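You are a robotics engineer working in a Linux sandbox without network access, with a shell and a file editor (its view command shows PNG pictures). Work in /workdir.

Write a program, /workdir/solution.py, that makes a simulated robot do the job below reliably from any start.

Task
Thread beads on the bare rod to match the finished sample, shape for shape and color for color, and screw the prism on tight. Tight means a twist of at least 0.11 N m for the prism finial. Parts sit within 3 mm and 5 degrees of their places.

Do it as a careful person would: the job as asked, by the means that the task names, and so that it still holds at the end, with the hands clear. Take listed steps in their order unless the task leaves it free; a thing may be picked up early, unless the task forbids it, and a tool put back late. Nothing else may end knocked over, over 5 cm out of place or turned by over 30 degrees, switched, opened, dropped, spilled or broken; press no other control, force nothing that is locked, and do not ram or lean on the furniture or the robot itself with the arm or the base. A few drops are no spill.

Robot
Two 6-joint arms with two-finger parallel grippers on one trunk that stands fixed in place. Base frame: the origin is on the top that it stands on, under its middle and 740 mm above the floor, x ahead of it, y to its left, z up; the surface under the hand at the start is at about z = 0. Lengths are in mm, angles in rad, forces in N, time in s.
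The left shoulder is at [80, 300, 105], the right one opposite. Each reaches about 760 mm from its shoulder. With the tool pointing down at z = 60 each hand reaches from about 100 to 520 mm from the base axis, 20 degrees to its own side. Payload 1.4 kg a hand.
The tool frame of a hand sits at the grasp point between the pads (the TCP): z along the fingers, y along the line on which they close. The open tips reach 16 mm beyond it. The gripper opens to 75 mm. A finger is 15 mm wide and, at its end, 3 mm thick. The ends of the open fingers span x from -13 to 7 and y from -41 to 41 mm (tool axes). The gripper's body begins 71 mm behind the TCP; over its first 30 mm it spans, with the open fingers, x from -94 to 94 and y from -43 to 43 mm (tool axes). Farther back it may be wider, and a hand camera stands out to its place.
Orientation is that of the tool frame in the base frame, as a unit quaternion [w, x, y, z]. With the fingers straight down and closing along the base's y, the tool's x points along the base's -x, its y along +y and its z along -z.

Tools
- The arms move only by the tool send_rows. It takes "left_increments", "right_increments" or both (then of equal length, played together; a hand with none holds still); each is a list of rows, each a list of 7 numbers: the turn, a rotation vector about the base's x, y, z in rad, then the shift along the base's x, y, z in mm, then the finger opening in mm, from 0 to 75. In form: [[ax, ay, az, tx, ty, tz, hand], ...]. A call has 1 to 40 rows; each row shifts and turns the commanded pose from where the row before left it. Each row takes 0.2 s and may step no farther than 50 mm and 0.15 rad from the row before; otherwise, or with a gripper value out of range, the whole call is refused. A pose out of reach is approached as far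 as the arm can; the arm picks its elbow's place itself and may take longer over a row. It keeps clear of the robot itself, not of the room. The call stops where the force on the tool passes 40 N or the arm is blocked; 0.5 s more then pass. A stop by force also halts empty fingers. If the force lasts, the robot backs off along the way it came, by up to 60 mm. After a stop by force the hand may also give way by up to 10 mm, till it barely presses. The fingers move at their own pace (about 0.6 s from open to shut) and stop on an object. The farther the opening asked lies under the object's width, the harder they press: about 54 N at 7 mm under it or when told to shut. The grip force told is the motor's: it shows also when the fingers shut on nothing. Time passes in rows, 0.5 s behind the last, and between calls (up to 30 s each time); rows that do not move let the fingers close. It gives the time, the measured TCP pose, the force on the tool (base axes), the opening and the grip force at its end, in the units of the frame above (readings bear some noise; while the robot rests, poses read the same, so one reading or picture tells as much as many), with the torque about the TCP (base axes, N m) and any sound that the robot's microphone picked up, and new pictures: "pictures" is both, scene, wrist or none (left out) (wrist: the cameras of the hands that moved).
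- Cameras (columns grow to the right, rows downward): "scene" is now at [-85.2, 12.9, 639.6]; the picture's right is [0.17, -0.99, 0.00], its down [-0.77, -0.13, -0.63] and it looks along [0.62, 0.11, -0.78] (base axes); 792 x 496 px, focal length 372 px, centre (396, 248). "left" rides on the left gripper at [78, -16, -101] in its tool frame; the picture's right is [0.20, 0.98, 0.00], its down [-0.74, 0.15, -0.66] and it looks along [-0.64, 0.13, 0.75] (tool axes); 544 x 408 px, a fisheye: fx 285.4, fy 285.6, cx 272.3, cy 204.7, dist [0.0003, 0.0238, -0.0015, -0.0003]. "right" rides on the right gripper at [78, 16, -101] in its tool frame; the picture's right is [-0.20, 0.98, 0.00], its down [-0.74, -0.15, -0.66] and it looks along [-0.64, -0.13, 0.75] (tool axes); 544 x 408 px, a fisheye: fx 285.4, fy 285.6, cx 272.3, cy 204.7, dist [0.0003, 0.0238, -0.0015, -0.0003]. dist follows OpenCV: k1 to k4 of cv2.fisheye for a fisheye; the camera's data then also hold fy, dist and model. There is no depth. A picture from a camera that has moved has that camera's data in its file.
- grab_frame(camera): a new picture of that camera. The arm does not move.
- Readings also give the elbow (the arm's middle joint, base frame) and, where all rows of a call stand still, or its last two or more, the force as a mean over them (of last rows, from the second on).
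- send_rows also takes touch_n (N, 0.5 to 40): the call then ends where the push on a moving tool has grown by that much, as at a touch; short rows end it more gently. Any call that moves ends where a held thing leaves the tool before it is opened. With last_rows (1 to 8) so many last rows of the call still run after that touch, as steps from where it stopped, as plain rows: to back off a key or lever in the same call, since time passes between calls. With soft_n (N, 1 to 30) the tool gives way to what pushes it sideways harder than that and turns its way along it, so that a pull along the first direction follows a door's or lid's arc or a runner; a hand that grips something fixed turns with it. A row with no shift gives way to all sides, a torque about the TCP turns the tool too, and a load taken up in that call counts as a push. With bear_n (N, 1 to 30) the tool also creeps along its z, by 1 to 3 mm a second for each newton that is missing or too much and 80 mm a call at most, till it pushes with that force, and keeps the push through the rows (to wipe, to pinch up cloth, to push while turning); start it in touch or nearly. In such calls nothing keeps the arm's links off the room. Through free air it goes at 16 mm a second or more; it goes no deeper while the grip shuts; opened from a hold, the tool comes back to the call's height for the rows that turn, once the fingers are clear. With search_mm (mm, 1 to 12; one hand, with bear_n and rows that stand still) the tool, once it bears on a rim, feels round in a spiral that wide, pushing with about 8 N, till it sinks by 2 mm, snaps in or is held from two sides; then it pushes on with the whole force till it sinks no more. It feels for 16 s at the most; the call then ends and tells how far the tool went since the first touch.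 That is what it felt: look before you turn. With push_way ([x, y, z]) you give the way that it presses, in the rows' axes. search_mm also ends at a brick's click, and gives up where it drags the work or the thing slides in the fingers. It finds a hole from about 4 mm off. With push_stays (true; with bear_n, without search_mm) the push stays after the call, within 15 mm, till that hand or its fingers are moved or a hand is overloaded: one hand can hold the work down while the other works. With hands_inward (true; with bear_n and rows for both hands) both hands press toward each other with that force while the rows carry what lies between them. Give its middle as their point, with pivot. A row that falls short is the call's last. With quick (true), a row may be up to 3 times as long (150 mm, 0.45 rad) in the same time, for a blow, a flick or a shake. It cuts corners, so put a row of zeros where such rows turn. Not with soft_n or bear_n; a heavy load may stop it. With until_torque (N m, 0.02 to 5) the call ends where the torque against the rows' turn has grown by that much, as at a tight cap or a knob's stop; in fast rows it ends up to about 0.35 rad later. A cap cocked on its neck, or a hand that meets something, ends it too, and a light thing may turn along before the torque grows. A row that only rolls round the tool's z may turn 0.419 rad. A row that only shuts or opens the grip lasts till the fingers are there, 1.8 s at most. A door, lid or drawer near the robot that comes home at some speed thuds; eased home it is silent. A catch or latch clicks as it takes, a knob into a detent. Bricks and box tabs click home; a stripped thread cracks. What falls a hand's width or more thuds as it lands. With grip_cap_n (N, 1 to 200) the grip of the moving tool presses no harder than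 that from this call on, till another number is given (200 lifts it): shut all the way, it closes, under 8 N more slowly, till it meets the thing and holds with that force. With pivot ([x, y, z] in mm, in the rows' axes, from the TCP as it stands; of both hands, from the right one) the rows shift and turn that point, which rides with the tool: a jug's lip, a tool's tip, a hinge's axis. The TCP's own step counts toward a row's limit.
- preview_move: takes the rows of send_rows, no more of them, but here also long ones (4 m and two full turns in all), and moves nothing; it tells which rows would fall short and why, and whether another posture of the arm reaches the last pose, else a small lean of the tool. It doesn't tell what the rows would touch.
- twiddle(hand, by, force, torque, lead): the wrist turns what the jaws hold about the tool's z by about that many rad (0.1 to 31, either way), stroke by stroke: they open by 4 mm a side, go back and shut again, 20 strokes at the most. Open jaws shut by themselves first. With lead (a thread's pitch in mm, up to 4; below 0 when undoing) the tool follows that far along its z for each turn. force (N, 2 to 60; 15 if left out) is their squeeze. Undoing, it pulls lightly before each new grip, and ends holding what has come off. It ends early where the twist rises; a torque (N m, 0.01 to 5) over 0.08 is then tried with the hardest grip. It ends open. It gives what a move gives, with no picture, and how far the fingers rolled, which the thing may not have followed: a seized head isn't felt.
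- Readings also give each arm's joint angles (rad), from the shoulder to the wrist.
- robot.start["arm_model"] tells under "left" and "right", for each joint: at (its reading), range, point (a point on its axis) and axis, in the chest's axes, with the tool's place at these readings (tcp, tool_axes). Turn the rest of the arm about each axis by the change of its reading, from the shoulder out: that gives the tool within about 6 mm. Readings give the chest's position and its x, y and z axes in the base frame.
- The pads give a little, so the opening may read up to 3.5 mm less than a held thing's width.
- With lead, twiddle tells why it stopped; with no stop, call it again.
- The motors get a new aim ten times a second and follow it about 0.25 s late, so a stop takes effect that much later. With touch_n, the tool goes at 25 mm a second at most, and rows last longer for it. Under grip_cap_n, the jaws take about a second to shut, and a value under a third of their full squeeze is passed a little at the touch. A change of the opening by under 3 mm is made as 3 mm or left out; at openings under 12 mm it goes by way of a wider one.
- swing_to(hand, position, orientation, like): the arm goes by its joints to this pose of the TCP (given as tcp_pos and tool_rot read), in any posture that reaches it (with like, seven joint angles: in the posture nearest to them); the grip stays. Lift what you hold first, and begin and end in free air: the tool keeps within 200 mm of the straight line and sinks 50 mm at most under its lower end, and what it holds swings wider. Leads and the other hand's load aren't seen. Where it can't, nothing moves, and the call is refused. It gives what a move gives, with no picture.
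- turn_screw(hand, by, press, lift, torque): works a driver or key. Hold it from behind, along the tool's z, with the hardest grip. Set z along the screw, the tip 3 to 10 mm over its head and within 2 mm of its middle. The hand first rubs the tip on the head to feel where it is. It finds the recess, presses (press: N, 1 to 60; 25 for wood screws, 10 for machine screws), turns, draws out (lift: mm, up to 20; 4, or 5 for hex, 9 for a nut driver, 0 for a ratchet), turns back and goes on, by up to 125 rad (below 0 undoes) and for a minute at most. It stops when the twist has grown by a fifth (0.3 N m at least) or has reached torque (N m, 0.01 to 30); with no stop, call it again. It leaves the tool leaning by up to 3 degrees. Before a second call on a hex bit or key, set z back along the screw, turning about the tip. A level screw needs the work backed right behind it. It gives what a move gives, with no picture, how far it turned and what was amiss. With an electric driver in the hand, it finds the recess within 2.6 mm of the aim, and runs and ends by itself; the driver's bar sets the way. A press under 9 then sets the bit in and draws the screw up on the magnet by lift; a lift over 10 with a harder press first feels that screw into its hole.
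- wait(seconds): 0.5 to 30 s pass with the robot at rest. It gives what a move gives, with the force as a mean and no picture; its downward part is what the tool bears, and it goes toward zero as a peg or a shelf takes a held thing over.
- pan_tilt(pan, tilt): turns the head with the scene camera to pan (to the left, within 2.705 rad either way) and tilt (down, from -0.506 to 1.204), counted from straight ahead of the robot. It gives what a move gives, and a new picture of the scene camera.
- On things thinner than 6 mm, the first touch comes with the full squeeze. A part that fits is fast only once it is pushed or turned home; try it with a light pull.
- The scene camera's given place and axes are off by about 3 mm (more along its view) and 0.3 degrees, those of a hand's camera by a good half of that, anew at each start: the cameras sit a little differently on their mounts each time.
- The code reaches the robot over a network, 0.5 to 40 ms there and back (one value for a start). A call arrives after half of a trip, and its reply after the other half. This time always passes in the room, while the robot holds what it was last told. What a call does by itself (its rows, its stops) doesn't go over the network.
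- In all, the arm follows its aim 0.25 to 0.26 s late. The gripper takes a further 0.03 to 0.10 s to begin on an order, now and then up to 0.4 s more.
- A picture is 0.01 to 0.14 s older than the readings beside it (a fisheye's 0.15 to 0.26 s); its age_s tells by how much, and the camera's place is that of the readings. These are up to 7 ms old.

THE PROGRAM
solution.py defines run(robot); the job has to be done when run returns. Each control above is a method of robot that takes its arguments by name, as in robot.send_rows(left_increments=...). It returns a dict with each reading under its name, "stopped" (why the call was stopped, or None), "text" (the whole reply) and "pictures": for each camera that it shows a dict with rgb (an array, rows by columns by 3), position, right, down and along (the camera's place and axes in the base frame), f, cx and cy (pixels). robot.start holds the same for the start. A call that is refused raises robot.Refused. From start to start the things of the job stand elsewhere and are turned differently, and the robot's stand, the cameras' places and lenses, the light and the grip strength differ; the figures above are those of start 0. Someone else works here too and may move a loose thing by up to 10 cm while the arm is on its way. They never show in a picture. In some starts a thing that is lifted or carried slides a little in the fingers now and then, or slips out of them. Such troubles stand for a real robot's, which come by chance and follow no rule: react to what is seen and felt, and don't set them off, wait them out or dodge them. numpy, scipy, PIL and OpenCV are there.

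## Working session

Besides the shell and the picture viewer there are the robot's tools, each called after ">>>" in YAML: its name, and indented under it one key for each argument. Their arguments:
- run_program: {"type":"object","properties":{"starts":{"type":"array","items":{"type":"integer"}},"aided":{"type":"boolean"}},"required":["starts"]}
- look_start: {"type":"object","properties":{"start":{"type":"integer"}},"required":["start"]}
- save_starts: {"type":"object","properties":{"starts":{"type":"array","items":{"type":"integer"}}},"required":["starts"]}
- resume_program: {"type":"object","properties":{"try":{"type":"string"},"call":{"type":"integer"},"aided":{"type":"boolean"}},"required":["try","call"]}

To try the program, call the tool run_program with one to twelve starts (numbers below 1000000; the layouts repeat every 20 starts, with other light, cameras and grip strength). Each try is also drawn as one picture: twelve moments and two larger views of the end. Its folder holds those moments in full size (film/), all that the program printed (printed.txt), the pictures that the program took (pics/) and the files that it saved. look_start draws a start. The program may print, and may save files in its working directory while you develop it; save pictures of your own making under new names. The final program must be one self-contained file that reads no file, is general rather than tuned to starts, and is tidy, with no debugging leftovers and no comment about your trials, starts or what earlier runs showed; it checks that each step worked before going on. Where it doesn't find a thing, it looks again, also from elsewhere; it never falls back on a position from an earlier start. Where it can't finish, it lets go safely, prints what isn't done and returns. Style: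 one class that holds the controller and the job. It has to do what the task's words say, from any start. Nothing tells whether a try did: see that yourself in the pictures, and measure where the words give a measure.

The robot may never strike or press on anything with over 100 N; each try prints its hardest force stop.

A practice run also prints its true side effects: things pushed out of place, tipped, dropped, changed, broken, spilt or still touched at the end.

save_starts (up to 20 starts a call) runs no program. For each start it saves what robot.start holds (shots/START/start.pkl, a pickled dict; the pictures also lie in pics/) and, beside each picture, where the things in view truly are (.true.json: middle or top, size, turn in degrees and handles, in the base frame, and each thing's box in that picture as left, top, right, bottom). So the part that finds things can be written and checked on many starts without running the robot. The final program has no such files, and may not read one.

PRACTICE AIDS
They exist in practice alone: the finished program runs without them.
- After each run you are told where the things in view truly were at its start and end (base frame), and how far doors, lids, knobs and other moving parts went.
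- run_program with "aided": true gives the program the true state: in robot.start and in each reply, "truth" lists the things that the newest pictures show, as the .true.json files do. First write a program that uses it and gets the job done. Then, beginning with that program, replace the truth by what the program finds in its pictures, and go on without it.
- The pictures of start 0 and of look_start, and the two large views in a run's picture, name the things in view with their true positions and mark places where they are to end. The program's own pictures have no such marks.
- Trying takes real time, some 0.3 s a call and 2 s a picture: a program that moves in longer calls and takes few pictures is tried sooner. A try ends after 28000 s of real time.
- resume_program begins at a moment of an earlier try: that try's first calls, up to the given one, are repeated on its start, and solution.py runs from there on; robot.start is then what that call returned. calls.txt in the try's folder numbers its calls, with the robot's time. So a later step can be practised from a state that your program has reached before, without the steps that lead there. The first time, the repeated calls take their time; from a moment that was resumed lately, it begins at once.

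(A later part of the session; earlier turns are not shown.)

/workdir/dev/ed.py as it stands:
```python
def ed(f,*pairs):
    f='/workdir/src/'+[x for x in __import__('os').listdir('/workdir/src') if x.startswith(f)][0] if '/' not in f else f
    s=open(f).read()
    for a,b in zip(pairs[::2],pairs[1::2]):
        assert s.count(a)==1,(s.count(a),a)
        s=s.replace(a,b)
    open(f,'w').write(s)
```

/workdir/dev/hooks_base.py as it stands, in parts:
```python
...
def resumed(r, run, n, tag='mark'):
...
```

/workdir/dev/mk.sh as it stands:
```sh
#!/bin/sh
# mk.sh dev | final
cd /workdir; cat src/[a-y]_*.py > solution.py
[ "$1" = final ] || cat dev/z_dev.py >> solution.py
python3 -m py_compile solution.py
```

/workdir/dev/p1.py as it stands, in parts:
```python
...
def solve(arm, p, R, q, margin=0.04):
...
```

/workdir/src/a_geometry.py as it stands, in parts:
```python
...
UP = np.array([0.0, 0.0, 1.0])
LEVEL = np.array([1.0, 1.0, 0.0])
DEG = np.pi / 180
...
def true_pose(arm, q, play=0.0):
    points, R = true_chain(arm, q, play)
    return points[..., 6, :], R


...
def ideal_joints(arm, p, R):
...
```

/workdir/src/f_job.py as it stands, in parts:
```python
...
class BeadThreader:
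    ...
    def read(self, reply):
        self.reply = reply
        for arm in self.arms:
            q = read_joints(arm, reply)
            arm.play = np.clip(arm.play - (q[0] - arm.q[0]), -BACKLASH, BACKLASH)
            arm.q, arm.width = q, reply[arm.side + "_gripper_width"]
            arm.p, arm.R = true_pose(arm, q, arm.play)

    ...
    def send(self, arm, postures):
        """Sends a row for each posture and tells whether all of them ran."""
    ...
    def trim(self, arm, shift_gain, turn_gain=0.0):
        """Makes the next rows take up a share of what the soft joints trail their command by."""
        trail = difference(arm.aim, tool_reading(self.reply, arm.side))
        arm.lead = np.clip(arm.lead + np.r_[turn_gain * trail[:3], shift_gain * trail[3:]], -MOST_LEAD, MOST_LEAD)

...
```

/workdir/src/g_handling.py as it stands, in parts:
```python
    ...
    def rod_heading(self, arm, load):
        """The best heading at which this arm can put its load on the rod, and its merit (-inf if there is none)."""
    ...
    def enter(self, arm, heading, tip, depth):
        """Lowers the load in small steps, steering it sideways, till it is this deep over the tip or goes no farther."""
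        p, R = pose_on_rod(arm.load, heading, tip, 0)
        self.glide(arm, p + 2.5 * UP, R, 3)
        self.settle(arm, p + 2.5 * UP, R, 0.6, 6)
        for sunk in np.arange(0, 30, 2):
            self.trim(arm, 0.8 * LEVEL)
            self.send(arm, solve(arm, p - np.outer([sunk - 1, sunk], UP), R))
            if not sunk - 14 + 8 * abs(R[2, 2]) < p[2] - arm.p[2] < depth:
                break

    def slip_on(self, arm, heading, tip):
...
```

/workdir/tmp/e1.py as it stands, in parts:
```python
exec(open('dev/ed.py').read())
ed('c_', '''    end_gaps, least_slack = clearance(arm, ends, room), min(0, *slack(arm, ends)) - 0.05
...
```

```bash
cd /workdir && cat dev/lg.py dev/tr.py dev/path.py; free -m; nproc
```

```text
import pickle,sys,numpy as np
np.set_printoptions(precision=1,suppress=True,linewidth=200)
run,a,b=sys.argv[1],int(sys.argv[2]),int(sys.argv[3])
L=pickle.load(open(f'/workdir/runs/{run}/log.pkl','rb'))
for i in range(a-1,b):
    n,k,o=L[i]; h='left' if 'left_increments' in k else 'right' if 'right_increments' in k else None
    if h: r=np.array(k[h+'_increments']); print(i+1,o['t'],h[0],len(r),r[:,3:6].sum(0),r[-1,6],'->',o[h+'_tcp_pos'],'F',o[h+'_force'],'T',o[h+'_wrist_torque'],'w',o[h+'_gripper_width'],o[h+'_grasp_force'],(o['stopped'] or '')[:40])
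    else: print(i+1,n,k)
import pickle,sys,numpy as np
np.set_printoptions(precision=1,suppress=True,linewidth=200)
run,a,b=sys.argv[1],int(sys.argv[2]),int(sys.argv[3]); names=sys.argv[4:]
L=pickle.load(open(f'/workdir/runs/{run}/log.pkl','rb'))
for i in range(a-1,min(b,len(L))):
    n,k,o=L[i]; h='left' if 'left_increments' in k else 'right' if 'right_increments' in k else None
    t=' '.join('%d,%d,%d y%d t%d;'%(*t['centre'],t['yaw'],t.get('tilt',0)) for m in names for t in o.get('truth') or [] if m in t['name'])
    if h: r=np.array(k[h+'_increments']); print(i+1,h[0],len(r),r[:,3:6].sum(0),'>',np.array(o[h+'_tcp_pos']),'w',o[h+'_gripper_width'],(o['stopped'] or '')[:40],t)
    elif n=='grab_frame': print(i+1,k['camera'],t)
exec(open('/workdir/dev/load.py').read())
def poses(run,a0,a1):
    L=pickle.load(open(f'/workdir/runs/{run}/log.pkl','rb'))
    f=[f for f in sorted(glob.glob(f'/workdir/runs/{run}/st/*.pkl')) if int(os.path.basename(f)[:4])<a0][-1]; n0=int(os.path.basename(f)[:4])
    j,_=restore(f); C={a.side:a.command for a in j.arms}
    for i in range(n0,min(a1,len(L))):
        n,k,o=L[i]
        for a in j.arms:
            p,R=C[a.side]
            for r,row in enumerate(k.get(a.side+'_increments',[])):
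                p,R=p+row[3:6],turn(row[:3])@R
                if i+1>=a0: yield j,i+1,r+1,a,p,R,o
            if a.side+'_increments' in k and (o['stopped'] or 'out of reach' in o['text']): p,R=tool_reading(o,a.side)
            C[a.side]=p,R
if __name__=='__main__' and len(sys.argv)>3:
    for j,n,r,a,p,R,o in poses(sys.argv[1],int(sys.argv[2]),int(sys.argv[3])):
        q=ideal_joints(a,p,R); b=arm_balls(a,q,75)
        print(n,r,a.side,p.round(),q,'gap',clearance(a,q,j.room(a,parked=True)).round(),'xmax',(b[:,0]+b[:,3]).max().round(),o[a.side+'_tcp_pos'] if r==1 else '')
               total        used        free      shared  buff/cache   available
Mem:            3984         378        1335          13        2528        3606
Swap:              0           0           0
2
```

```bash
cd /workdir && python3 dev/lg.py 028_start25 650 660; python3 dev/lg.py 028_start25 751 765; for r in runs/02[0-8]_start*; do [ -f $r/out.txt ] && echo $r $(awk '/MOUNTED 10/{f=1} f' $r/out.txt | grep -E "ENTER|APPROACH" | sed -e 's/.*ENTER None//' -e 's/.*tilt 90//' | tr '\n' ';' | cut -c1-250); done
```

```text
650 1253.2 l 1 [-0.   0.3  1.4] 0.0 -> [375.2, -168.0, 310.3] F [0.4, 0.8, -0.9] T [0.03, -0.01, -0.02] w 33.0 36.1 
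651 1254.3 l 2 [-0.3 -0.1 -2.5] 0.0 -> [374.8, -168.1, 310.6] F [0.8, 0.0, -0.5] T [-0.01, -0.02, -0.01] w 33.0 36.2 
652 1255.4 l 2 [ 0.1 -0.  -2. ] 0.0 -> [374.6, -168.6, 308.4] F [0.0, -0.3, -0.2] T [0.01, -0.01, -0.02] w 33.0 35.8 
653 1256.6 l 2 [ 0.2  0.3 -2. ] 0.0 -> [374.5, -168.7, 308.3] F [-0.7, 0.1, 1.5] T [0.01, 0.04, 0.01] w 33.0 36.1 
654 1257.7 l 2 [ 0.3  0.4 -2. ] 0.0 -> [374.0, -168.7, 307.6] F [-1.3, 0.1, -1.0] T [-0.03, 0.01, 0.0] w 33.0 36.2 
655 1258.9 l 2 [ 0.7  0.4 -2. ] 0.0 -> [374.8, -167.8, 308.0] F [0.3, -0.7, 0.9] T [0.03, 0.02, 0.01] w 33.0 36.0 
656 1260.0 l 2 [ 0.  -0.4 -2. ] 0.0 -> [374.5, -168.1, 307.8] F [-1.4, 0.3, 1.2] T [0.03, 0.05, 0.0] w 33.0 36.1 
657 1261.2 l 2 [ 0.3 -0.2 -2. ] 0.0 -> [374.5, -168.0, 307.6] F [-1.4, 0.3, 0.7] T [0.05, 0.03, -0.02] w 33.0 35.7 
658 1262.3 l 2 [ 0.2 -0.3 -2. ] 0.0 -> [374.5, -167.8, 307.6] F [-0.5, 0.4, 1.5] T [0.08, 0.07, 0.01] w 33.0 35.8 
659 wait {'seconds': 0.5}
660 grab_frame {'camera': 'left'}
751 1377.8 l 1 [0.6 0.3 0. ] 0.0 -> [374.5, -167.9, 311.8] F [0.6, -0.5, -1.3] T [-0.04, 0.02, -0.01] w 33.0 35.8 
752 1379.0 l 2 [-0.5  0.3 -2.5] 0.0 -> [373.6, -166.8, 309.1] F [0.1, -0.7, -1.0] T [0.0, 0.02, 0.0] w 33.0 36.2 
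753 1380.1 l 2 [ 0.2 -0.6 -2. ] 0.0 -> [373.4, -167.5, 307.7] F [0.8, 0.2, -0.9] T [0.01, 0.03, -0.03] w 33.0 35.4 
754 1381.3 l 2 [ 0.4 -0.  -2. ] 0.0 -> [374.2, -167.3, 306.6] F [-0.7, -0.4, 0.0] T [0.0, -0.02, 0.01] w 33.0 35.9 
755 1382.4 l 2 [-0.3 -0.2 -2. ] 0.0 -> [374.4, -167.7, 305.6] F [1.8, -1.7, -0.5] T [0.06, 0.2, -0.02] w 33.0 36.4 
756 1383.6 l 2 [-0.5  0.1 -2. ] 0.0 -> [374.5, -167.9, 305.5] F [1.5, -1.2, 0.4] T [0.09, 0.21, -0.03] w 33.0 35.9 
757 1384.8 l 2 [-0.5  0.2 -2. ] 0.0 -> [374.6, -168.0, 305.4] F [0.9, -1.3, 1.4] T [0.11, 0.23, 0.0] w 33.0 36.0 
758 1386.0 l 2 [-0.6  0.3 -2. ] 0.0 -> [373.8, -168.1, 305.7] F [2.2, -1.4, 1.4] T [0.18, 0.23, -0.01] w 33.0 35.8 
759 1387.2 l 2 [-0.   0.3 -2. ] 0.0 -> [373.9, -167.9, 305.5] F [2.3, -1.4, 2.0] T [0.11, 0.21, -0.02] w 33.0 35.6 
760 1388.3 l 2 [-0.1  0.1 -2. ] 0.0 -> [374.0, -168.1, 305.4] F [2.4, -2.6, 1.0] T [0.11, 0.25, 0.0] w 33.0 36.3 
761 wait {'seconds': 0.5}
762 grab_frame {'camera': 'left'}
763 grab_frame {'camera': 'right'}
764 1391.4 l 1 [0. 0. 0.] 53.999999999999815 -> [373.7, -167.6, 304.5] F [0.0, -1.2, 0.0] T [0.02, 0.03, 0.0] w 54.0 0.0 
765 1393.6 l 7 [-14.8  21.8  42.9] 53.999999999999815 -> [359.8, -146.7, 343.3] F [-0.4, -0.3, -0.9] T [-0.02, -0.02, 0.01] w 54.0 0.0 
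runs/020_start0 right lean 7 merit 13.8 ; right lean -7 merit 13.6 ;[597] ENTER False [ 0.6 -0. -2.8] h 61;[615] ENTER False [ 0.6 0.4 -3.1] h 61;[629] ENTER True [-0. -0.5 -4.4] h 61; left lean 38 merit 7.5 relay; right lean -22 merit 13.4 ;[696] ENTER False [
runs/020_start13 right lean -15 merit 14.4 ;[652] ENTER False [-0.4 -0.5 -1.5] h 47;[669] ENTER False [ 0.4 -0.8 -1.4] h 47;[686] ENTER False [ 0.5 0.5 -1.9] h 47;[698] ENTER False [ 4. 9.5 51.9] h 47;[741] ENTER False [0.3 0.1 2.1] h 47;[757] ENTER False [-0.2 -
runs/020_start2
runs/020_start3
runs/020_start4 right lean -7 merit 12.4 ;[565] ENTER False [ 0.2 0.2 -2.8] h 3;[573] ENTER True [-0.5 -0.3 -3.5] h 3;
runs/020_start6 right lean -22 merit 7.1 ;[625] ENTER False [-0.4 -0.1 -0.9] h 59;[638] ENTER False [-0.2 -0.5 1.2] h 59;[650] ENTER False [ 0.4 0.3 -1.5] h 59;[663] ENTER False [ 0.3 0.8 -2.4] h 59;[678] ENTER False [-0.2 -0.6 1.3] h 59;[693] ENTER False [-0.4
runs/020_start7
runs/020_start8
runs/021_start4
runs/022_start21 right lean -22 merit 13.0 ; [ 0.2 0.2 -4.4] h 51;
runs/022_start23 right lean -7 merit 9.2 relay; right lean -38 merit 12.2 ; [-0.2 -0.6 -3.1] h 48; [ 0.4 -0.2 -4.5] h 48;
runs/022_start25
runs/022_start30
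runs/022_start31 left lean -15 merit 9.2 relay; left lean -22 merit 13.8 ; [-0.7 0.5 -2.1] h -47; [-0.2 -0.5 -4.6] h -47;
runs/022_start36 right lean -22 merit 9.0 relay; right lean -38 merit 5.1 relay; right lean -7 merit 3.2 relay; right lean 7 merit 0.4 relay; right lean -30 merit -2.3 relay; right lean 15 merit -3.8 relay; right lean -15 merit -6.8 relay; right lean -38 merit -8.9
runs/022_start37 left lean -15 merit 13.5 ; [ 0.1 0.2 -5. ] h -38;
runs/022_start47 left lean -22 merit 13.9 ; [-0.4 0.2 -2.2] h -37; [-0.1 0.3 -4.6] h -37;
runs/023_start10
runs/025_start16
runs/026_start16
runs/027_start16
runs/028_start25 left lean -22 merit 12.3 ; [ 0.1 0.1 -1.7] h -56; [-0.3 -0.7 -2.4] h -56; [-0.1 0.1 -1.9] h -56; [-0.2 -0.2 -1.7] h -56; [-0.3 -0. -2. ] h -56; [ 0.2 0.9 -1.8] h -56; [-0.3 -0.9 -4.4] h -56;
runs/028_start30
runs/028_start32
runs/028_start33 right lean -15 merit 9.6 ; [ 0.1 0.8 -4.9] h 46;
runs/028_start34 left lean 15 merit 10.1 ; [-0.3 0.1 -4. ] h -8;
runs/028_start36
runs/028_start39
runs/028_start51
```

```bash
cd /workdir && ls runs/028_start25/st | sed -n '/0594/,/0690/p' && cp dev/hooks.py dev/hooks_normal.py && cat > dev/hooks.py <<'E'
exec(open('/workdir/dev/hooks_base.py').read())
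def main(r):
    j = resumed(r, '028_start25', 661, 'look'); arm = j.arms[0]; h = -56 * DEG
    heading = j.rod_heading(arm, arm.load)[0]; print(heading / DEG)
    p, R = arm.p.copy(), true_pose(arm, ideal_joints(arm, *arm.aim))[1]
    p0 = true_pose(arm, ideal_joints(arm, *arm.aim))[0]; print(p0 - p)
    for k in range(1, 14):
        j.trim(arm, 0.8 * LEVEL)
        j.send(arm, solve(arm, p0 - np.outer([2 * k - 1, 2 * k], UP), R))
        print(k, arm.p - p, j.reply['left_force'], j.reply['left_wrist_torque'])
E
sh dev/mk.sh dev
```

```text
0594_look.pkl
0599_look.pkl
0617_look.pkl
0621_look.pkl
0639_look.pkl
0643_look.pkl
0661_look.pkl
0665_look.pkl
0683_look.pkl
0688_look.pkl
0706_look.pkl
0710_look.pkl
0728_look.pkl
0735_look.pkl
0739_look.pkl
0744_look.pkl
0763_look.pkl
0768_look.pkl
0768_mark.pkl
0772_look.pkl
0784_look.pkl
0789_look.pkl
0794_look.pkl
0799_look.pkl
0804_look.pkl
0809_look.pkl
0814_look.pkl
0819_look.pkl
0824_look.pkl
0829_look.pkl
0834_look.pkl
0837_look.pkl
0838_stroke.pkl
0847_look.pkl
0847_stroke.pkl
0856_look.pkl
0857_stroke.pkl
0866_look.pkl
0867_stroke.pkl
0876_look.pkl
0877_stroke.pkl
0886_look.pkl
0887_stroke.pkl
0896_look.pkl
0896_stroke.pkl
0909_look.pkl
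0909_stroke.pkl
0918_look.pkl
0918_stroke.pkl
0927_look.pkl
0929_stroke.pkl
0938_look.pkl
0938_stroke.pkl
0947_look.pkl
0947_stroke.pkl
0956_look.pkl
0957_stroke.pkl
0966_look.pkl
0966_stroke.pkl
0975_look.pkl
0976_stroke.pkl
0985_look.pkl
0986_stroke.pkl
0995_look.pkl
0995_stroke.pkl
1004_look.pkl
1004_stroke.pkl
1017_look.pkl
1017_stroke.pkl
1026_look.pkl
1027_stroke.pkl
1036_look.pkl
1037_stroke.pkl
1046_look.pkl
1046_stroke.pkl
1055_look.pkl
1055_stroke.pkl
1116_look.pkl
1118_stroke.pkl
1152_look.pkl
1155_stroke.pkl
1172_look.pkl
1174_stroke.pkl
```

>>> resume_program:
  try: "028_start25"
  call: 661
  aided: true

```text
start 25: the program ran to its end; ended at 1276 s after 13 calls; force stops 0; side effects: catcher prism is still touched; picture: runs/029_start25/film.png
truly, at the start (base frame, mm): marble foot middle [378.0, -172.0, 132.0], turned 58.0 degrees; flat onyx bead middle [140.0, -85.0, 7.0], turned -12.0 degrees; round amethyst bead middle [138.0, -11.0, 14.0], turned 180.0 degrees; flat moonstone bead middle [162.0, 80.0, 7.0], turned -27.0 degrees; faceted lapis bead middle [283.0, 51.0, 13.0], turned 7.0 degrees; cube amber bead middle [80.0, 132.0, 11.0], turned -69.0 degrees; barrel jade bead middle [251.0, -48.0, 13.0], turned -105.0 degrees; flat moonstone bead middle [193.0, 294.0, 7.0], turned -167.0 degrees; round rose quartz bead middle [441.0, 57.0, 14.0], turned 110.0 degrees; cube lapis bead middle [324.0, 375.0, 11.0], turned -159.0 degrees; faceted amethyst bead middle [348.0, 61.0, 13.0], turned 140.0 degrees; prism finial middle [370.0, 206.0, 17.0], turned -75.0 degrees; bangle bar middle [372.0, -410.0, 23.0], turned -88.0 degrees; square post middle [292.0, -370.0, 14.0], turned 4.0 degrees; finished sample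 middle [514.0, 173.0, 158.0], turned -108.0 degrees; barrel amber bead middle [223.0, 239.0, 13.0], turned -53.0 degrees
truly, at the end (base frame, mm): marble foot middle [378.0, -172.0, 132.0], turned 58.0 degrees; flat onyx bead middle [378.0, -172.0, 43.0], turned -1.0 degrees; round amethyst bead middle [378.0, -172.0, 64.0], turned 152.0 degrees; flat moonstone bead middle [379.0, -172.0, 172.0], turned -82.0 degrees; faceted lapis bead middle [378.0, -172.0, 105.0], turned 0.0 degrees; cube amber bead middle [378.0, -172.0, 128.0], turned 156.0 degrees; barrel jade bead middle [378.0, -172.0, 152.0], turned -140.0 degrees; flat moonstone bead middle [378.0, -172.0, 85.0], turned 94.0 degrees; round rose quartz bead middle [379.0, -172.0, 193.0], turned 67.0 degrees; cube lapis bead middle [378.0, -173.0, 217.0], turned 157.0 degrees; faceted amethyst bead middle [379.0, -172.0, 241.0], turned 90.0 degrees; prism finial middle [379.0, -172.0, 289.0], turned 124.0 degrees; round jade bead middle [304.0, -18.0, 14.0], turned -154.0 degrees; medium ring cone middle [212.0, -305.0, 34.0], turned -90.0 degrees; square post middle [292.0, -370.0, 14.0], turned 4.0 degrees; short ring cone middle [217.0, -372.0, 26.0], turned -90.0 degrees
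-55.89594377980845
[  0.   -0.1 -11.9]
1 [ 0.2 -0.2 -0. ] [-0.6, 2.7, 2.0] [0.1, 0.01, 0.01]
2 [ 0.2  0.3 -2.7] [-0.2, 0.8, 2.0] [0.19, 0.21, 0.0]
3 [ 0.1  0.3 -2.5] [0.1, 0.0, 2.7] [0.24, 0.27, -0.04]
4 [ 0.1  0.3 -2.8] [0.0, 0.9, 3.0] [0.16, 0.2, -0.02]
5 [ 0.2  0.2 -3.1] [-1.7, 2.3, 3.2] [0.25, 0.21, -0.01]
6 [ 0.2  0.2 -3.1] [-2.4, 2.9, 3.2] [0.19, 0.22, -0.02]
7 [ 0.1  0.1 -3. ] [-2.2, 3.3, 3.1] [0.22, 0.21, -0.05]
8 [ 0.5  0.2 -3.4] [-0.9, 1.9, 4.6] [0.27, 0.35, -0.04]
9 [ 0.2  0.1 -3.1] [-1.6, 1.6, 3.0] [0.23, 0.21, -0.02]
10 [ 0.2  0.1 -3.3] [-0.9, 2.8, 4.0] [0.27, 0.2, 0.0]
11 [ 0.5 -0.3 -3.4] [-1.6, 3.8, 3.7] [0.23, 0.26, -0.05]
12 [ 0.7 -0.1 -3.5] [-2.1, 1.8, 5.4] [0.25, 0.33, -0.03]
13 [ 1.1 -0.7 -3.5] [-1.8, 3.4, 3.8] [0.2, 0.3, -0.03]
```

```bash
cd /workdir && for r in runs/022_start{21,23,31,37,47} runs/028_start{25,33,34}; do echo $r $(grep -E "ENTER|MOUNTED" $r/out.txt | sed -e 's/.*ENTER None \[ *[^ ]* *[^ ]* *//' -e 's/\].*h.*//' -e 's/.*MOUNTED.*/|/' | tr '\n' ' ' | cut -c1-350); done
```

```text
runs/022_start21 -9.2 | -7.7 | -9. | -8.8 | -7.7 | -8.4 | -11.3 | -7.7 | -7.5 | -8.4 | -4.4 |
runs/022_start23 -8.6 | -9.3 | -8.7 | -7.1 | -7.7 | -7.2 | -8.2 | -2.3 -1.8 -2.4 -7.5 | -9.8 | -7.4 | -3.1 -4.5 |
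runs/022_start31 -10.1 | -7. | -7.1 | -9.5 | -8.5 | -7.4 | -7.5 | -9.7 | -8.7 | -8.4 | -2.1 -4.6 |
runs/022_start37 -9.2 | -8.5 | -8.5 | -10. | -12.6 | -7.7 | -7.1 | -9.2 | -10. | -7.5 | -5. |
runs/022_start47 -8.2 | -8.1 | -9.2 | -8.4 | -9.5 | -7.9 | -8.2 | -7.4 | -8. | -7.7 | -2.2 -4.6 |
runs/028_start25 -8.8 | -7.6 | -7.8 | -8.2 | -8.4 | -7.5 | -7.2 | -8.7 | -7.4 | -7.2 | -1.7 -2.4 -1.9 -1.7 -2. -1.8 -4.4 |
runs/028_start33 -2.6 -8.3 | -2.1 -8. | -7.9 | -3. -7.2 | -7.7 | -7.8 | -8.3 | -7.7 | -7.8 | -7.6 | -4.9 |
runs/028_start34 -10.4 | -7.8 | -8.6 | -7.2 | -8.8 | -11.4 | -7. | -7.7 | -8.7 | -7.8 | -4. |
```

```bash
cd /workdir && cp dev/hooks_normal.py dev/hooks.py && python3 - <<'E'
exec(open('dev/ed.py').read())
ed('g_', '''        for sunk in np.arange(0, 30, 2):
            self.trim(arm, 0.8 * LEVEL)
            self.send(arm, solve(arm, p - np.outer([sunk - 1, sunk], UP), R))
            if not sunk - 14 + 8 * abs(R[2, 2]) < p[2] - arm.p[2] < depth:
                break
''', '''        for sunk in np.arange(0, 36, 2):
            self.trim(arm, 0.8 * LEVEL)
            self.send(arm, solve(arm, p - np.outer([sunk - 1, sunk], UP), R))
            entered = p[2] - arm.p[2]
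            in_mouth = 0.8 < entered < 3.8
            if entered > depth or sunk - entered > (14 - 8 * abs(R[2, 2])) * (2 if in_mouth else 1):
                break
''')
E
sh dev/mk.sh dev
```

```text
(no output)
```

>>> run_program:
  starts: [30,36,32,39,51,42,46,48]
  aided: true

```text
start 30: the program ran to its end; ended at 1862 s after 1361 calls; force stops 0; side effects: none; picture: runs/030_start30/film.png
truly, at the start (base frame, mm): marble foot middle [323.0, 370.0, 132.0], turned -25.0 degrees; flat onyx bead middle [154.0, -254.0, 7.0], turned -44.0 degrees; round amethyst bead middle [282.0, -109.0, 14.0], turned -164.0 degrees; flat moonstone bead middle [479.0, -122.0, 7.0], turned -12.0 degrees; faceted lapis bead middle [203.0, 179.0, 13.0], turned 92.0 degrees; cube amber bead middle [187.0, 93.0, 11.0], turned 107.0 degrees; barrel jade bead middle [151.0, -62.0, 13.0], turned -30.0 degrees; flat moonstone bead middle [61.0, 155.0, 7.0], turned 158.0 degrees; round rose quartz bead middle [497.0, -30.0, 14.0], turned 78.0 degrees; cube lapis bead middle [354.0, 144.0, 11.0], turned -3.0 degrees; faceted amethyst bead middle [205.0, -90.0, 13.0], turned -3.0 degrees; prism finial middle [245.0, -1.0, 17.0], turned -53.0 degrees; square post middle [342.0, -420.0, 14.0], turned 4.0 degrees; medium ring cone middle [262.0, -355.0, 34.0], turned -90.0 degrees; barrel amber bead middle [273.0, 189.0, 13.0], turned -53.0 degrees; bangle bar middle [422.0, -460.0, 23.0], turned -88.0 degrees
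truly, at the end (base frame, mm): marble foot middle [319.0, 374.0, 132.0], turned -34.0 degrees; flat onyx bead middle [319.0, 374.0, 43.0], turned 88.0 degrees; round amethyst bead middle [319.0, 375.0, 64.0], turned -113.0 degrees; flat moonstone bead middle [319.0, 374.0, 85.0], turned 43.0 degrees; faceted lapis bead middle [319.0, 374.0, 105.0], turned 53.0 degrees; cube amber bead middle [319.0, 374.0, 128.0], turned -133.0 degrees; barrel jade bead middle [319.0, 374.0, 152.0], turned 42.0 degrees; flat moonstone bead middle [319.0, 374.0, 172.0], turned 110.0 degrees; round rose quartz bead middle [319.0, 374.0, 193.0], turned 114.0 degrees; cube lapis bead middle [319.0, 374.0, 218.0], turned 45.0 degrees; faceted amethyst bead middle [319.0, 374.0, 241.0], turned 68.0 degrees; prism finial middle [319.0, 374.0, 284.0], turned -179.0 degrees; medium ring cone middle [262.0, -355.0, 34.0], turned -90.0 degrees; square post middle [342.0, -420.0, 14.0], turned 4.0 degrees; short ring cone middle [267.0, -422.0, 26.0], turned -90.0 degrees; bangle bar middle [422.0, -460.0, 23.0], turned -88.0 degrees
The sample, from the bottom: flat black, round violet, flat white, faceted blue, cube amber, barrel green, flat white, round pink, cube blue, faceted violet
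A setback: the round pink bead would not go on the rod.
A setback: the fingertips did not come to rest on the foot.
Done: the beads match the sample and the prism is screwed on tight.

start 36: the program ran to its end; ended at 1625 s after 1039 calls; force stops 0; side effects: none; picture: runs/030_start36/film.png
truly, at the start (base frame, mm): marble foot middle [310.0, -33.0, 132.0], turned -89.0 degrees; flat onyx bead middle [139.0, 126.0, 7.0], turned -69.0 degrees; round amethyst bead middle [260.0, 185.0, 14.0], turned 143.0 degrees; flat moonstone bead middle [306.0, -139.0, 7.0], turned -55.0 degrees; faceted lapis bead middle [469.0, 319.0, 13.0], turned -155.0 degrees; cube amber bead middle [154.0, -29.0, 11.0], turned 22.0 degrees; barrel jade bead middle [472.0, -55.0, 13.0], turned 10.0 degrees; flat moonstone bead middle [236.0, 127.0, 7.0], turned -84.0 degrees; round rose quartz bead middle [134.0, 44.0, 14.0], turned -47.0 degrees; cube lapis bead middle [248.0, 249.0, 11.0], turned -62.0 degrees; faceted amethyst bead middle [416.0, -6.0, 13.0], turned -72.0 degrees; prism finial middle [87.0, -174.0, 17.0], turned 3.0 degrees; medium ring cone middle [312.0, -405.0, 34.0], turned -90.0 degrees; finished sample middle [491.0, 144.0, 158.0], turned -125.0 degrees; barrel amber bead middle [323.0, 139.0, 13.0], turned -53.0 degrees; square post middle [392.0, -470.0, 14.0], turned 4.0 degrees
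truly, at the end (base frame, mm): marble foot middle [314.0, -30.0, 132.0], turned -94.0 degrees; flat onyx bead middle [314.0, -30.0, 43.0], turned -113.0 degrees; round amethyst bead middle [315.0, -30.0, 64.0], turned 126.0 degrees; flat moonstone bead middle [314.0, -30.0, 172.0], turned -72.0 degrees; faceted lapis bead middle [314.0, -30.0, 105.0], turned 143.0 degrees; cube amber bead middle [314.0, -30.0, 128.0], turned 76.0 degrees; barrel jade bead middle [314.0, -30.0, 152.0], turned 24.0 degrees; flat moonstone bead middle [314.0, -30.0, 85.0], turned -124.0 degrees; round rose quartz bead middle [314.0, -30.0, 193.0], turned 47.0 degrees; cube lapis bead middle [315.0, -30.0, 218.0], turned -91.0 degrees; faceted amethyst bead middle [315.0, -30.0, 241.0], turned -81.0 degrees; prism finial middle [314.0, -30.0, 284.0], turned 168.0 degrees; medium ring cone middle [312.0, -405.0, 34.0], turned -90.0 degrees; medium ring cone middle [242.0, -440.0, 34.0], turned -90.0 degrees; short ring cone middle [317.0, -472.0, 26.0], turned -90.0 degrees; square post middle [392.0, -470.0, 14.0], turned 4.0 degrees
The sample, from the bottom: flat black, round violet, flat white, faceted blue, cube amber, barrel green, flat white, round pink, cube blue, faceted violet
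Done: the beads match the sample and the prism is screwed on tight.

start 32: the program ran to its end; ended at 1631 s after 1091 calls; force stops 0; side effects: none; picture: runs/030_start32/film.png
truly, at the start (base frame, mm): marble foot middle [217.0, -109.0, 132.0], turned 109.0 degrees; flat onyx bead middle [390.0, -187.0, 7.0], turned -1.0 degrees; round amethyst bead middle [331.0, -69.0, 14.0], turned -163.0 degrees; flat moonstone bead middle [149.0, -246.0, 7.0], turned -45.0 degrees; faceted lapis bead middle [162.0, 133.0, 13.0], turned 87.0 degrees; cube amber bead middle [353.0, 20.0, 11.0], turned 53.0 degrees; barrel jade bead middle [106.0, -179.0, 13.0], turned 2.0 degrees; flat moonstone bead middle [166.0, 71.0, 7.0], turned -69.0 degrees; round rose quartz bead middle [30.0, -123.0, 14.0], turned -63.0 degrees; cube lapis bead middle [102.0, 35.0, 11.0], turned 124.0 degrees; faceted amethyst bead middle [237.0, -255.0, 13.0], turned -100.0 degrees; prism finial middle [273.0, 124.0, 17.0], turned 161.0 degrees; round jade bead middle [304.0, -218.0, 14.0], turned -154.0 degrees; supply carton middle [557.0, 340.0, 40.0], turned -86.0 degrees; finished sample middle [501.0, 42.0, 158.0], turned -79.0 degrees; medium ring cone middle [212.0, -505.0, 34.0], turned -90.0 degrees
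truly, at the end (base frame, mm): marble foot middle [217.0, -109.0, 132.0], turned 108.0 degrees; flat onyx bead middle [217.0, -108.0, 43.0], turned 32.0 degrees; round amethyst bead middle [218.0, -109.0, 64.0], turned 82.0 degrees; flat moonstone bead middle [217.0, -109.0, 172.0], turned -125.0 degrees; faceted lapis bead middle [217.0, -109.0, 105.0], turned 36.0 degrees; cube amber bead middle [217.0, -109.0, 128.0], turned -19.0 degrees; barrel jade bead middle [217.0, -108.0, 152.0], turned 38.0 degrees; flat moonstone bead middle [217.0, -109.0, 85.0], turned -23.0 degrees; round rose quartz bead middle [218.0, -108.0, 193.0], turned 4.0 degrees; cube lapis bead middle [217.0, -109.0, 218.0], turned 88.0 degrees; faceted amethyst bead middle [217.0, -108.0, 241.0], turned -24.0 degrees; prism finial middle [217.0, -109.0, 284.0], turned 29.0 degrees; medium ring cone middle [212.0, -505.0, 34.0], turned -90.0 degrees
The sample, from the bottom: flat black, round violet, flat white, faceted blue, cube amber, barrel green, flat white, round pink, cube blue, faceted violet
A setback: the round violet bead left the fingers.
A setback: the fingers did not get hold of the cube blue bead.
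Done: the beads match the sample and the prism is screwed on tight.

start 39: the program ran to its end; ended at 1704 s after 1017 calls; force stops 0; side effects: none; picture: runs/030_start39/film.png
truly, at the start (base frame, mm): marble foot middle [305.0, -22.0, 132.0], turned -90.0 degrees; flat onyx bead middle [233.0, 159.0, 7.0], turned -170.0 degrees; round amethyst bead middle [334.0, 293.0, 14.0], turned -25.0 degrees; flat moonstone bead middle [133.0, -175.0, 7.0], turned 123.0 degrees; faceted lapis bead middle [503.0, -104.0, 13.0], turned -28.0 degrees; cube amber bead middle [184.0, -35.0, 11.0], turned -178.0 degrees; barrel jade bead middle [194.0, -88.0, 13.0], turned -117.0 degrees; flat moonstone bead middle [403.0, 15.0, 7.0], turned 130.0 degrees; round rose quartz bead middle [261.0, -187.0, 14.0], turned -158.0 degrees; cube lapis bead middle [148.0, 225.0, 11.0], turned 130.0 degrees; faceted amethyst bead middle [283.0, -278.0, 13.0], turned 43.0 degrees; prism finial middle [197.0, 58.0, 17.0], turned 175.0 degrees; finished sample middle [500.0, 183.0, 158.0], turned -113.0 degrees; medium ring cone middle [312.0, -405.0, 34.0], turned -90.0 degrees; barrel amber bead middle [323.0, 139.0, 13.0], turned -53.0 degrees; square post middle [392.0, -470.0, 14.0], turned 4.0 degrees
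truly, at the end (base frame, mm): marble foot middle [300.0, -25.0, 132.0], turned -96.0 degrees; flat onyx bead middle [300.0, -25.0, 43.0], turned -156.0 degrees; round amethyst bead middle [300.0, -25.0, 64.0], turned -44.0 degrees; flat moonstone bead middle [300.0, -25.0, 172.0], turned 174.0 degrees; faceted lapis bead middle [300.0, -25.0, 105.0], turned -27.0 degrees; cube amber bead middle [300.0, -25.0, 128.0], turned 164.0 degrees; barrel jade bead middle [300.0, -25.0, 152.0], turned -123.0 degrees; flat moonstone bead middle [300.0, -25.0, 85.0], turned 63.0 degrees; round rose quartz bead middle [300.0, -25.0, 193.0], turned 170.0 degrees; cube lapis bead middle [300.0, -25.0, 218.0], turned 178.0 degrees; faceted amethyst bead middle [300.0, -26.0, 241.0], turned 52.0 degrees; prism finial middle [300.0, -25.0, 284.0], turned 45.0 degrees; medium ring cone middle [312.0, -405.0, 34.0], turned -90.0 degrees; medium ring cone middle [242.0, -440.0, 34.0], turned -90.0 degrees; short ring cone middle [317.0, -472.0, 26.0], turned -90.0 degrees; square post middle [392.0, -470.0, 14.0], turned 4.0 degrees
The sample, from the bottom: flat black, round violet, flat white, faceted blue, cube amber, barrel green, flat white, round pink, cube blue, faceted violet
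A setback: the fingers did not get hold of the cube blue bead.
A setback: the fingertips did not come to rest on the foot.
A setback: the fingertips did not come to rest on the foot.
A setback: the fingertips did not come to rest on the foot.
Done: the beads match the sample and the prism is screwed on tight.

start 51: the program ran to its end; ended at 1059 s after 723 calls; force stops 0; side effects: none; picture: runs/030_start51/film.png
truly, at the start (base frame, mm): marble foot middle [304.0, 40.0, 132.0], turned 76.0 degrees; flat onyx bead middle [277.0, -143.0, 7.0], turned 17.0 degrees; round amethyst bead middle [309.0, -72.0, 14.0], turned -19.0 degrees; flat moonstone bead middle [513.0, -116.0, 7.0], turned -136.0 degrees; faceted lapis bead middle [477.0, 29.0, 13.0], turned 10.0 degrees; cube amber bead middle [386.0, 329.0, 11.0], turned 19.0 degrees; barrel jade bead middle [343.0, -126.0, 13.0], turned 30.0 degrees; flat moonstone bead middle [164.0, 124.0, 7.0], turned -158.0 degrees; round rose quartz bead middle [356.0, -211.0, 14.0], turned -91.0 degrees; cube lapis bead middle [322.0, 235.0, 11.0], turned 95.0 degrees; faceted amethyst bead middle [108.0, 28.0, 13.0], turned -48.0 degrees; prism finial middle [178.0, 312.0, 17.0], turned 47.0 degrees; finished sample middle [472.0, 174.0, 158.0], turned -55.0 degrees; medium ring cone middle [312.0, -405.0, 34.0], turned -90.0 degrees; barrel amber bead middle [323.0, 139.0, 13.0], turned -53.0 degrees; square post middle [392.0, -470.0, 14.0], turned 4.0 degrees
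truly, at the end (base frame, mm): marble foot middle [304.0, 40.0, 132.0], turned 76.0 degrees; flat onyx bead middle [304.0, 40.0, 43.0], turned 0.0 degrees; round amethyst bead middle [303.0, 40.0, 64.0], turned 22.0 degrees; flat moonstone bead middle [303.0, 40.0, 172.0], turned -150.0 degrees; faceted lapis bead middle [303.0, 40.0, 104.0], turned -13.0 degrees; cube amber bead middle [303.0, 40.0, 128.0], turned -11.0 degrees; barrel jade bead middle [303.0, 40.0, 152.0], turned 61.0 degrees; flat moonstone bead middle [303.0, 40.0, 84.0], turned 168.0 degrees; round rose quartz bead middle [304.0, 40.0, 193.0], turned -77.0 degrees; cube lapis bead middle [304.0, 39.0, 217.0], turned 99.0 degrees; faceted amethyst bead middle [304.0, 39.0, 241.0], turned 20.0 degrees; prism finial middle [178.0, 312.0, 17.0], turned 47.0 degrees; medium ring cone middle [312.0, -405.0, 34.0], turned -90.0 degrees; medium ring cone middle [242.0, -440.0, 34.0], turned -90.0 degrees; short ring cone middle [317.0, -472.0, 26.0], turned -90.0 degrees; tall ring cone middle [242.0, -510.0, 42.0], turned -90.0 degrees
The sample, from the bottom: flat black, round violet, flat white, faceted blue, cube amber, barrel green, flat white, round pink, cube blue, faceted violet
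A setback: no hand can get at the prism.
A setback: no hand can get at the prism.
A setback: no hand can get at the prism.
A setback: no hand can get at the prism.
A setback: no hand can get at the prism.
A setback: no hand can get at the prism.
A setback: no hand can get at the prism.
A setback: no hand can get at the prism.
A setback: no hand can get at the prism.
A setback: no hand can get at the prism.
A setback: no hand can get at the prism.
A setback: no hand can get at the prism.
A setback: no hand can get at the prism.
A setback: no hand can get at the prism.
Stopped, because no hand can get at the prism. Not done: the prism.

start 42: the program ran to its end; ended at 4408 s after 2104 calls; force stops 0; side effects: none; picture: runs/030_start42/film.png
truly, at the start (base frame, mm): marble foot middle [345.0, -16.0, 132.0], turned -90.0 degrees; flat onyx bead middle [201.0, -186.0, 7.0], turned 83.0 degrees; round amethyst bead middle [145.0, 108.0, 14.0], turned -71.0 degrees; flat moonstone bead middle [273.0, -118.0, 7.0], turned 79.0 degrees; faceted lapis bead middle [253.0, 123.0, 13.0], turned 8.0 degrees; cube amber bead middle [260.0, 323.0, 11.0], turned -97.0 degrees; barrel jade bead middle [534.0, 6.0, 13.0], turned 109.0 degrees; flat moonstone bead middle [267.0, 258.0, 7.0], turned 131.0 degrees; round rose quartz bead middle [378.0, -203.0, 14.0], turned -142.0 degrees; cube lapis bead middle [166.0, 193.0, 11.0], turned -87.0 degrees; faceted amethyst bead middle [441.0, 19.0, 13.0], turned 33.0 degrees; prism finial middle [108.0, 6.0, 17.0], turned -160.0 degrees; finished sample middle [526.0, 208.0, 158.0], turned -60.0 degrees; medium ring cone middle [312.0, -405.0, 34.0], turned -90.0 degrees; barrel amber bead middle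 [323.0, 139.0, 13.0], turned -53.0 degrees; square post middle [392.0, -470.0, 14.0], turned 4.0 degrees
truly, at the end (base frame, mm): marble foot middle [345.0, -16.0, 132.0], turned -90.0 degrees; flat onyx bead middle [345.0, -16.0, 43.0], turned 112.0 degrees; round amethyst bead middle [345.0, -16.0, 64.0], turned -87.0 degrees; flat moonstone bead middle [345.0, -16.0, 84.0], turned 29.0 degrees; faceted lapis bead middle [345.0, -16.0, 104.0], turned -23.0 degrees; cube amber bead middle [345.0, -16.0, 128.0], turned -177.0 degrees; barrel jade bead middle [345.0, -16.0, 152.0], turned 115.0 degrees; flat moonstone bead middle [345.0, -16.0, 172.0], turned 114.0 degrees; round rose quartz bead middle [345.0, -16.0, 193.0], turned -152.0 degrees; cube lapis bead middle [345.0, -16.0, 217.0], turned -92.0 degrees; faceted amethyst bead middle [441.0, 19.0, 13.0], turned 33.0 degrees; prism finial middle [108.0, 6.0, 17.0], turned -160.0 degrees
The sample, from the bottom: flat black, round violet, flat white, faceted blue, cube amber, barrel green, flat white, round pink, cube blue, faceted violet
A setback: the flat black bead left the fingers.
A setback: the cube amber bead left the fingers.
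A setback: the next piece was not found.
A setback: the next piece was not found.
A setback: the next piece was not found.
A setback: the next piece was not found.
A setback: the next piece was not found.
A setback: the next piece was not found.
A setback: the next piece was not found.
A setback: the next piece was not found.
A setback: the next piece was not found.
A setback: the next piece was not found.
A setback: the next piece was not found.
A setback: the next piece was not found.
A setback: the next piece was not found.
A setback: the next piece was not found.
Stopped, because the next piece was not found. Not done: the faceted violet bead, the prism.

start 46: the program ran to its end; ended at 1561 s after 960 calls; force stops 0; side effects: none; picture: runs/030_start46/film.png
truly, at the start (base frame, mm): marble foot middle [267.0, 48.0, 132.0], turned -73.0 degrees; flat onyx bead middle [221.0, 223.0, 7.0], turned -78.0 degrees; round amethyst bead middle [166.0, -66.0, 14.0], turned -88.0 degrees; flat moonstone bead middle [310.0, -194.0, 7.0], turned -38.0 degrees; faceted lapis bead middle [539.0, 293.0, 13.0], turned -50.0 degrees; cube amber bead middle [500.0, 10.0, 11.0], turned -179.0 degrees; barrel jade bead middle [422.0, 44.0, 13.0], turned -103.0 degrees; flat moonstone bead middle [159.0, 184.0, 7.0], turned 8.0 degrees; round rose quartz bead middle [324.0, -70.0, 14.0], turned 155.0 degrees; cube lapis bead middle [234.0, -87.0, 11.0], turned -43.0 degrees; faceted amethyst bead middle [107.0, -165.0, 13.0], turned -80.0 degrees; prism finial middle [415.0, -138.0, 17.0], turned -24.0 degrees; medium ring cone middle [312.0, -355.0, 34.0], turned -90.0 degrees; square post middle [392.0, -420.0, 14.0], turned 4.0 degrees;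 barrel amber bead middle [323.0, 189.0, 13.0], turned -53.0 degrees; short ring cone middle [317.0, -422.0, 26.0], turned -90.0 degrees
truly, at the end (base frame, mm): marble foot middle [267.0, 48.0, 132.0], turned -73.0 degrees; flat onyx bead middle [267.0, 49.0, 43.0], turned -101.0 degrees; round amethyst bead middle [267.0, 48.0, 64.0], turned -70.0 degrees; flat moonstone bead middle [267.0, 48.0, 172.0], turned -47.0 degrees; faceted lapis bead middle [267.0, 49.0, 105.0], turned -68.0 degrees; cube amber bead middle [267.0, 49.0, 128.0], turned 172.0 degrees; barrel jade bead middle [266.0, 48.0, 152.0], turned -105.0 degrees; flat moonstone bead middle [267.0, 49.0, 85.0], turned -10.0 degrees; round rose quartz bead middle [267.0, 49.0, 193.0], turned 165.0 degrees; cube lapis bead middle [267.0, 48.0, 218.0], turned -83.0 degrees; faceted amethyst bead middle [267.0, 48.0, 241.0], turned -30.0 degrees; prism finial middle [267.0, 48.0, 284.0], turned 161.0 degrees; medium ring cone middle [312.0, -355.0, 34.0], turned -90.0 degrees; short ring cone middle [317.0, -422.0, 26.0], turned -90.0 degrees; tall ring cone middle [242.0, -460.0, 42.0], turned -90.0 degrees; medium ring cone middle [242.0, -390.0, 34.0], turned -90.0 degrees
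The sample, from the bottom: flat black, round violet, flat white, faceted blue, cube amber, barrel green, flat white, round pink, cube blue, faceted violet
A setback: the faceted blue bead left the fingers.
Done: the beads match the sample and the prism is screwed on tight.

start 48: the program ran to its end; ended at 1762 s after 1176 calls; force stops 0; side effects: none; picture: runs/030_start48/film.png
truly, at the start (base frame, mm): marble foot middle [373.0, 61.0, 132.0], turned 127.0 degrees; flat onyx bead middle [332.0, -142.0, 7.0], turned 48.0 degrees; round amethyst bead middle [242.0, 104.0, 14.0], turned -98.0 degrees; flat moonstone bead middle [357.0, -217.0, 7.0], turned 103.0 degrees; faceted lapis bead middle [187.0, 78.0, 13.0], turned 171.0 degrees; cube amber bead middle [357.0, 350.0, 11.0], turned 12.0 degrees; barrel jade bead middle [517.0, 24.0, 13.0], turned -49.0 degrees; flat moonstone bead middle [261.0, 221.0, 7.0], turned 101.0 degrees; round rose quartz bead middle [212.0, -186.0, 14.0], turned -148.0 degrees; cube lapis bead middle [400.0, 269.0, 11.0], turned 19.0 degrees; faceted amethyst bead middle [130.0, -35.0, 13.0], turned -125.0 degrees; prism finial middle [111.0, 45.0, 17.0], turned 89.0 degrees; medium ring cone middle [312.0, -355.0, 34.0], turned -90.0 degrees; finished sample middle [526.0, 240.0, 158.0], turned -61.0 degrees; square post middle [392.0, -420.0, 14.0], turned 4.0 degrees; barrel amber bead middle [323.0, 189.0, 13.0], turned -53.0 degrees
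truly, at the end (base frame, mm): marble foot middle [325.0, 49.0, 132.0], turned 171.0 degrees; flat onyx bead middle [325.0, 49.0, 43.0], turned 118.0 degrees; round amethyst bead middle [326.0, 50.0, 64.0], turned -152.0 degrees; flat moonstone bead middle [325.0, 49.0, 85.0], turned 126.0 degrees; faceted lapis bead middle [325.0, 50.0, 105.0], turned -86.0 degrees; cube amber bead middle [325.0, 49.0, 128.0], turned -84.0 degrees; barrel jade bead middle [325.0, 49.0, 152.0], turned -33.0 degrees; flat moonstone bead middle [325.0, 49.0, 172.0], turned 69.0 degrees; round rose quartz bead middle [326.0, 50.0, 193.0], turned -112.0 degrees; cube lapis bead middle [325.0, 50.0, 218.0], turned -1.0 degrees; faceted amethyst bead middle [326.0, 49.0, 241.0], turned -113.0 degrees; prism finial middle [325.0, 49.0, 284.0], turned 102.0 degrees; medium ring cone middle [312.0, -355.0, 34.0], turned -90.0 degrees; tall ring cone middle [242.0, -460.0, 42.0], turned -90.0 degrees; medium ring cone middle [242.0, -390.0, 34.0], turned -90.0 degrees; short ring cone middle [317.0, -422.0, 26.0], turned -90.0 degrees
The sample, from the bottom: flat black, round violet, flat white, faceted blue, cube amber, barrel green, flat white, round pink, cube blue, faceted violet
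A setback: the round violet bead left the fingers.
A setback: the fingers did not get hold of the round violet bead.
A setback: the flat white bead left the fingers.
A setback: the prism left the fingers.
Done: the beads match the sample and the prism is screwed on tight.
```

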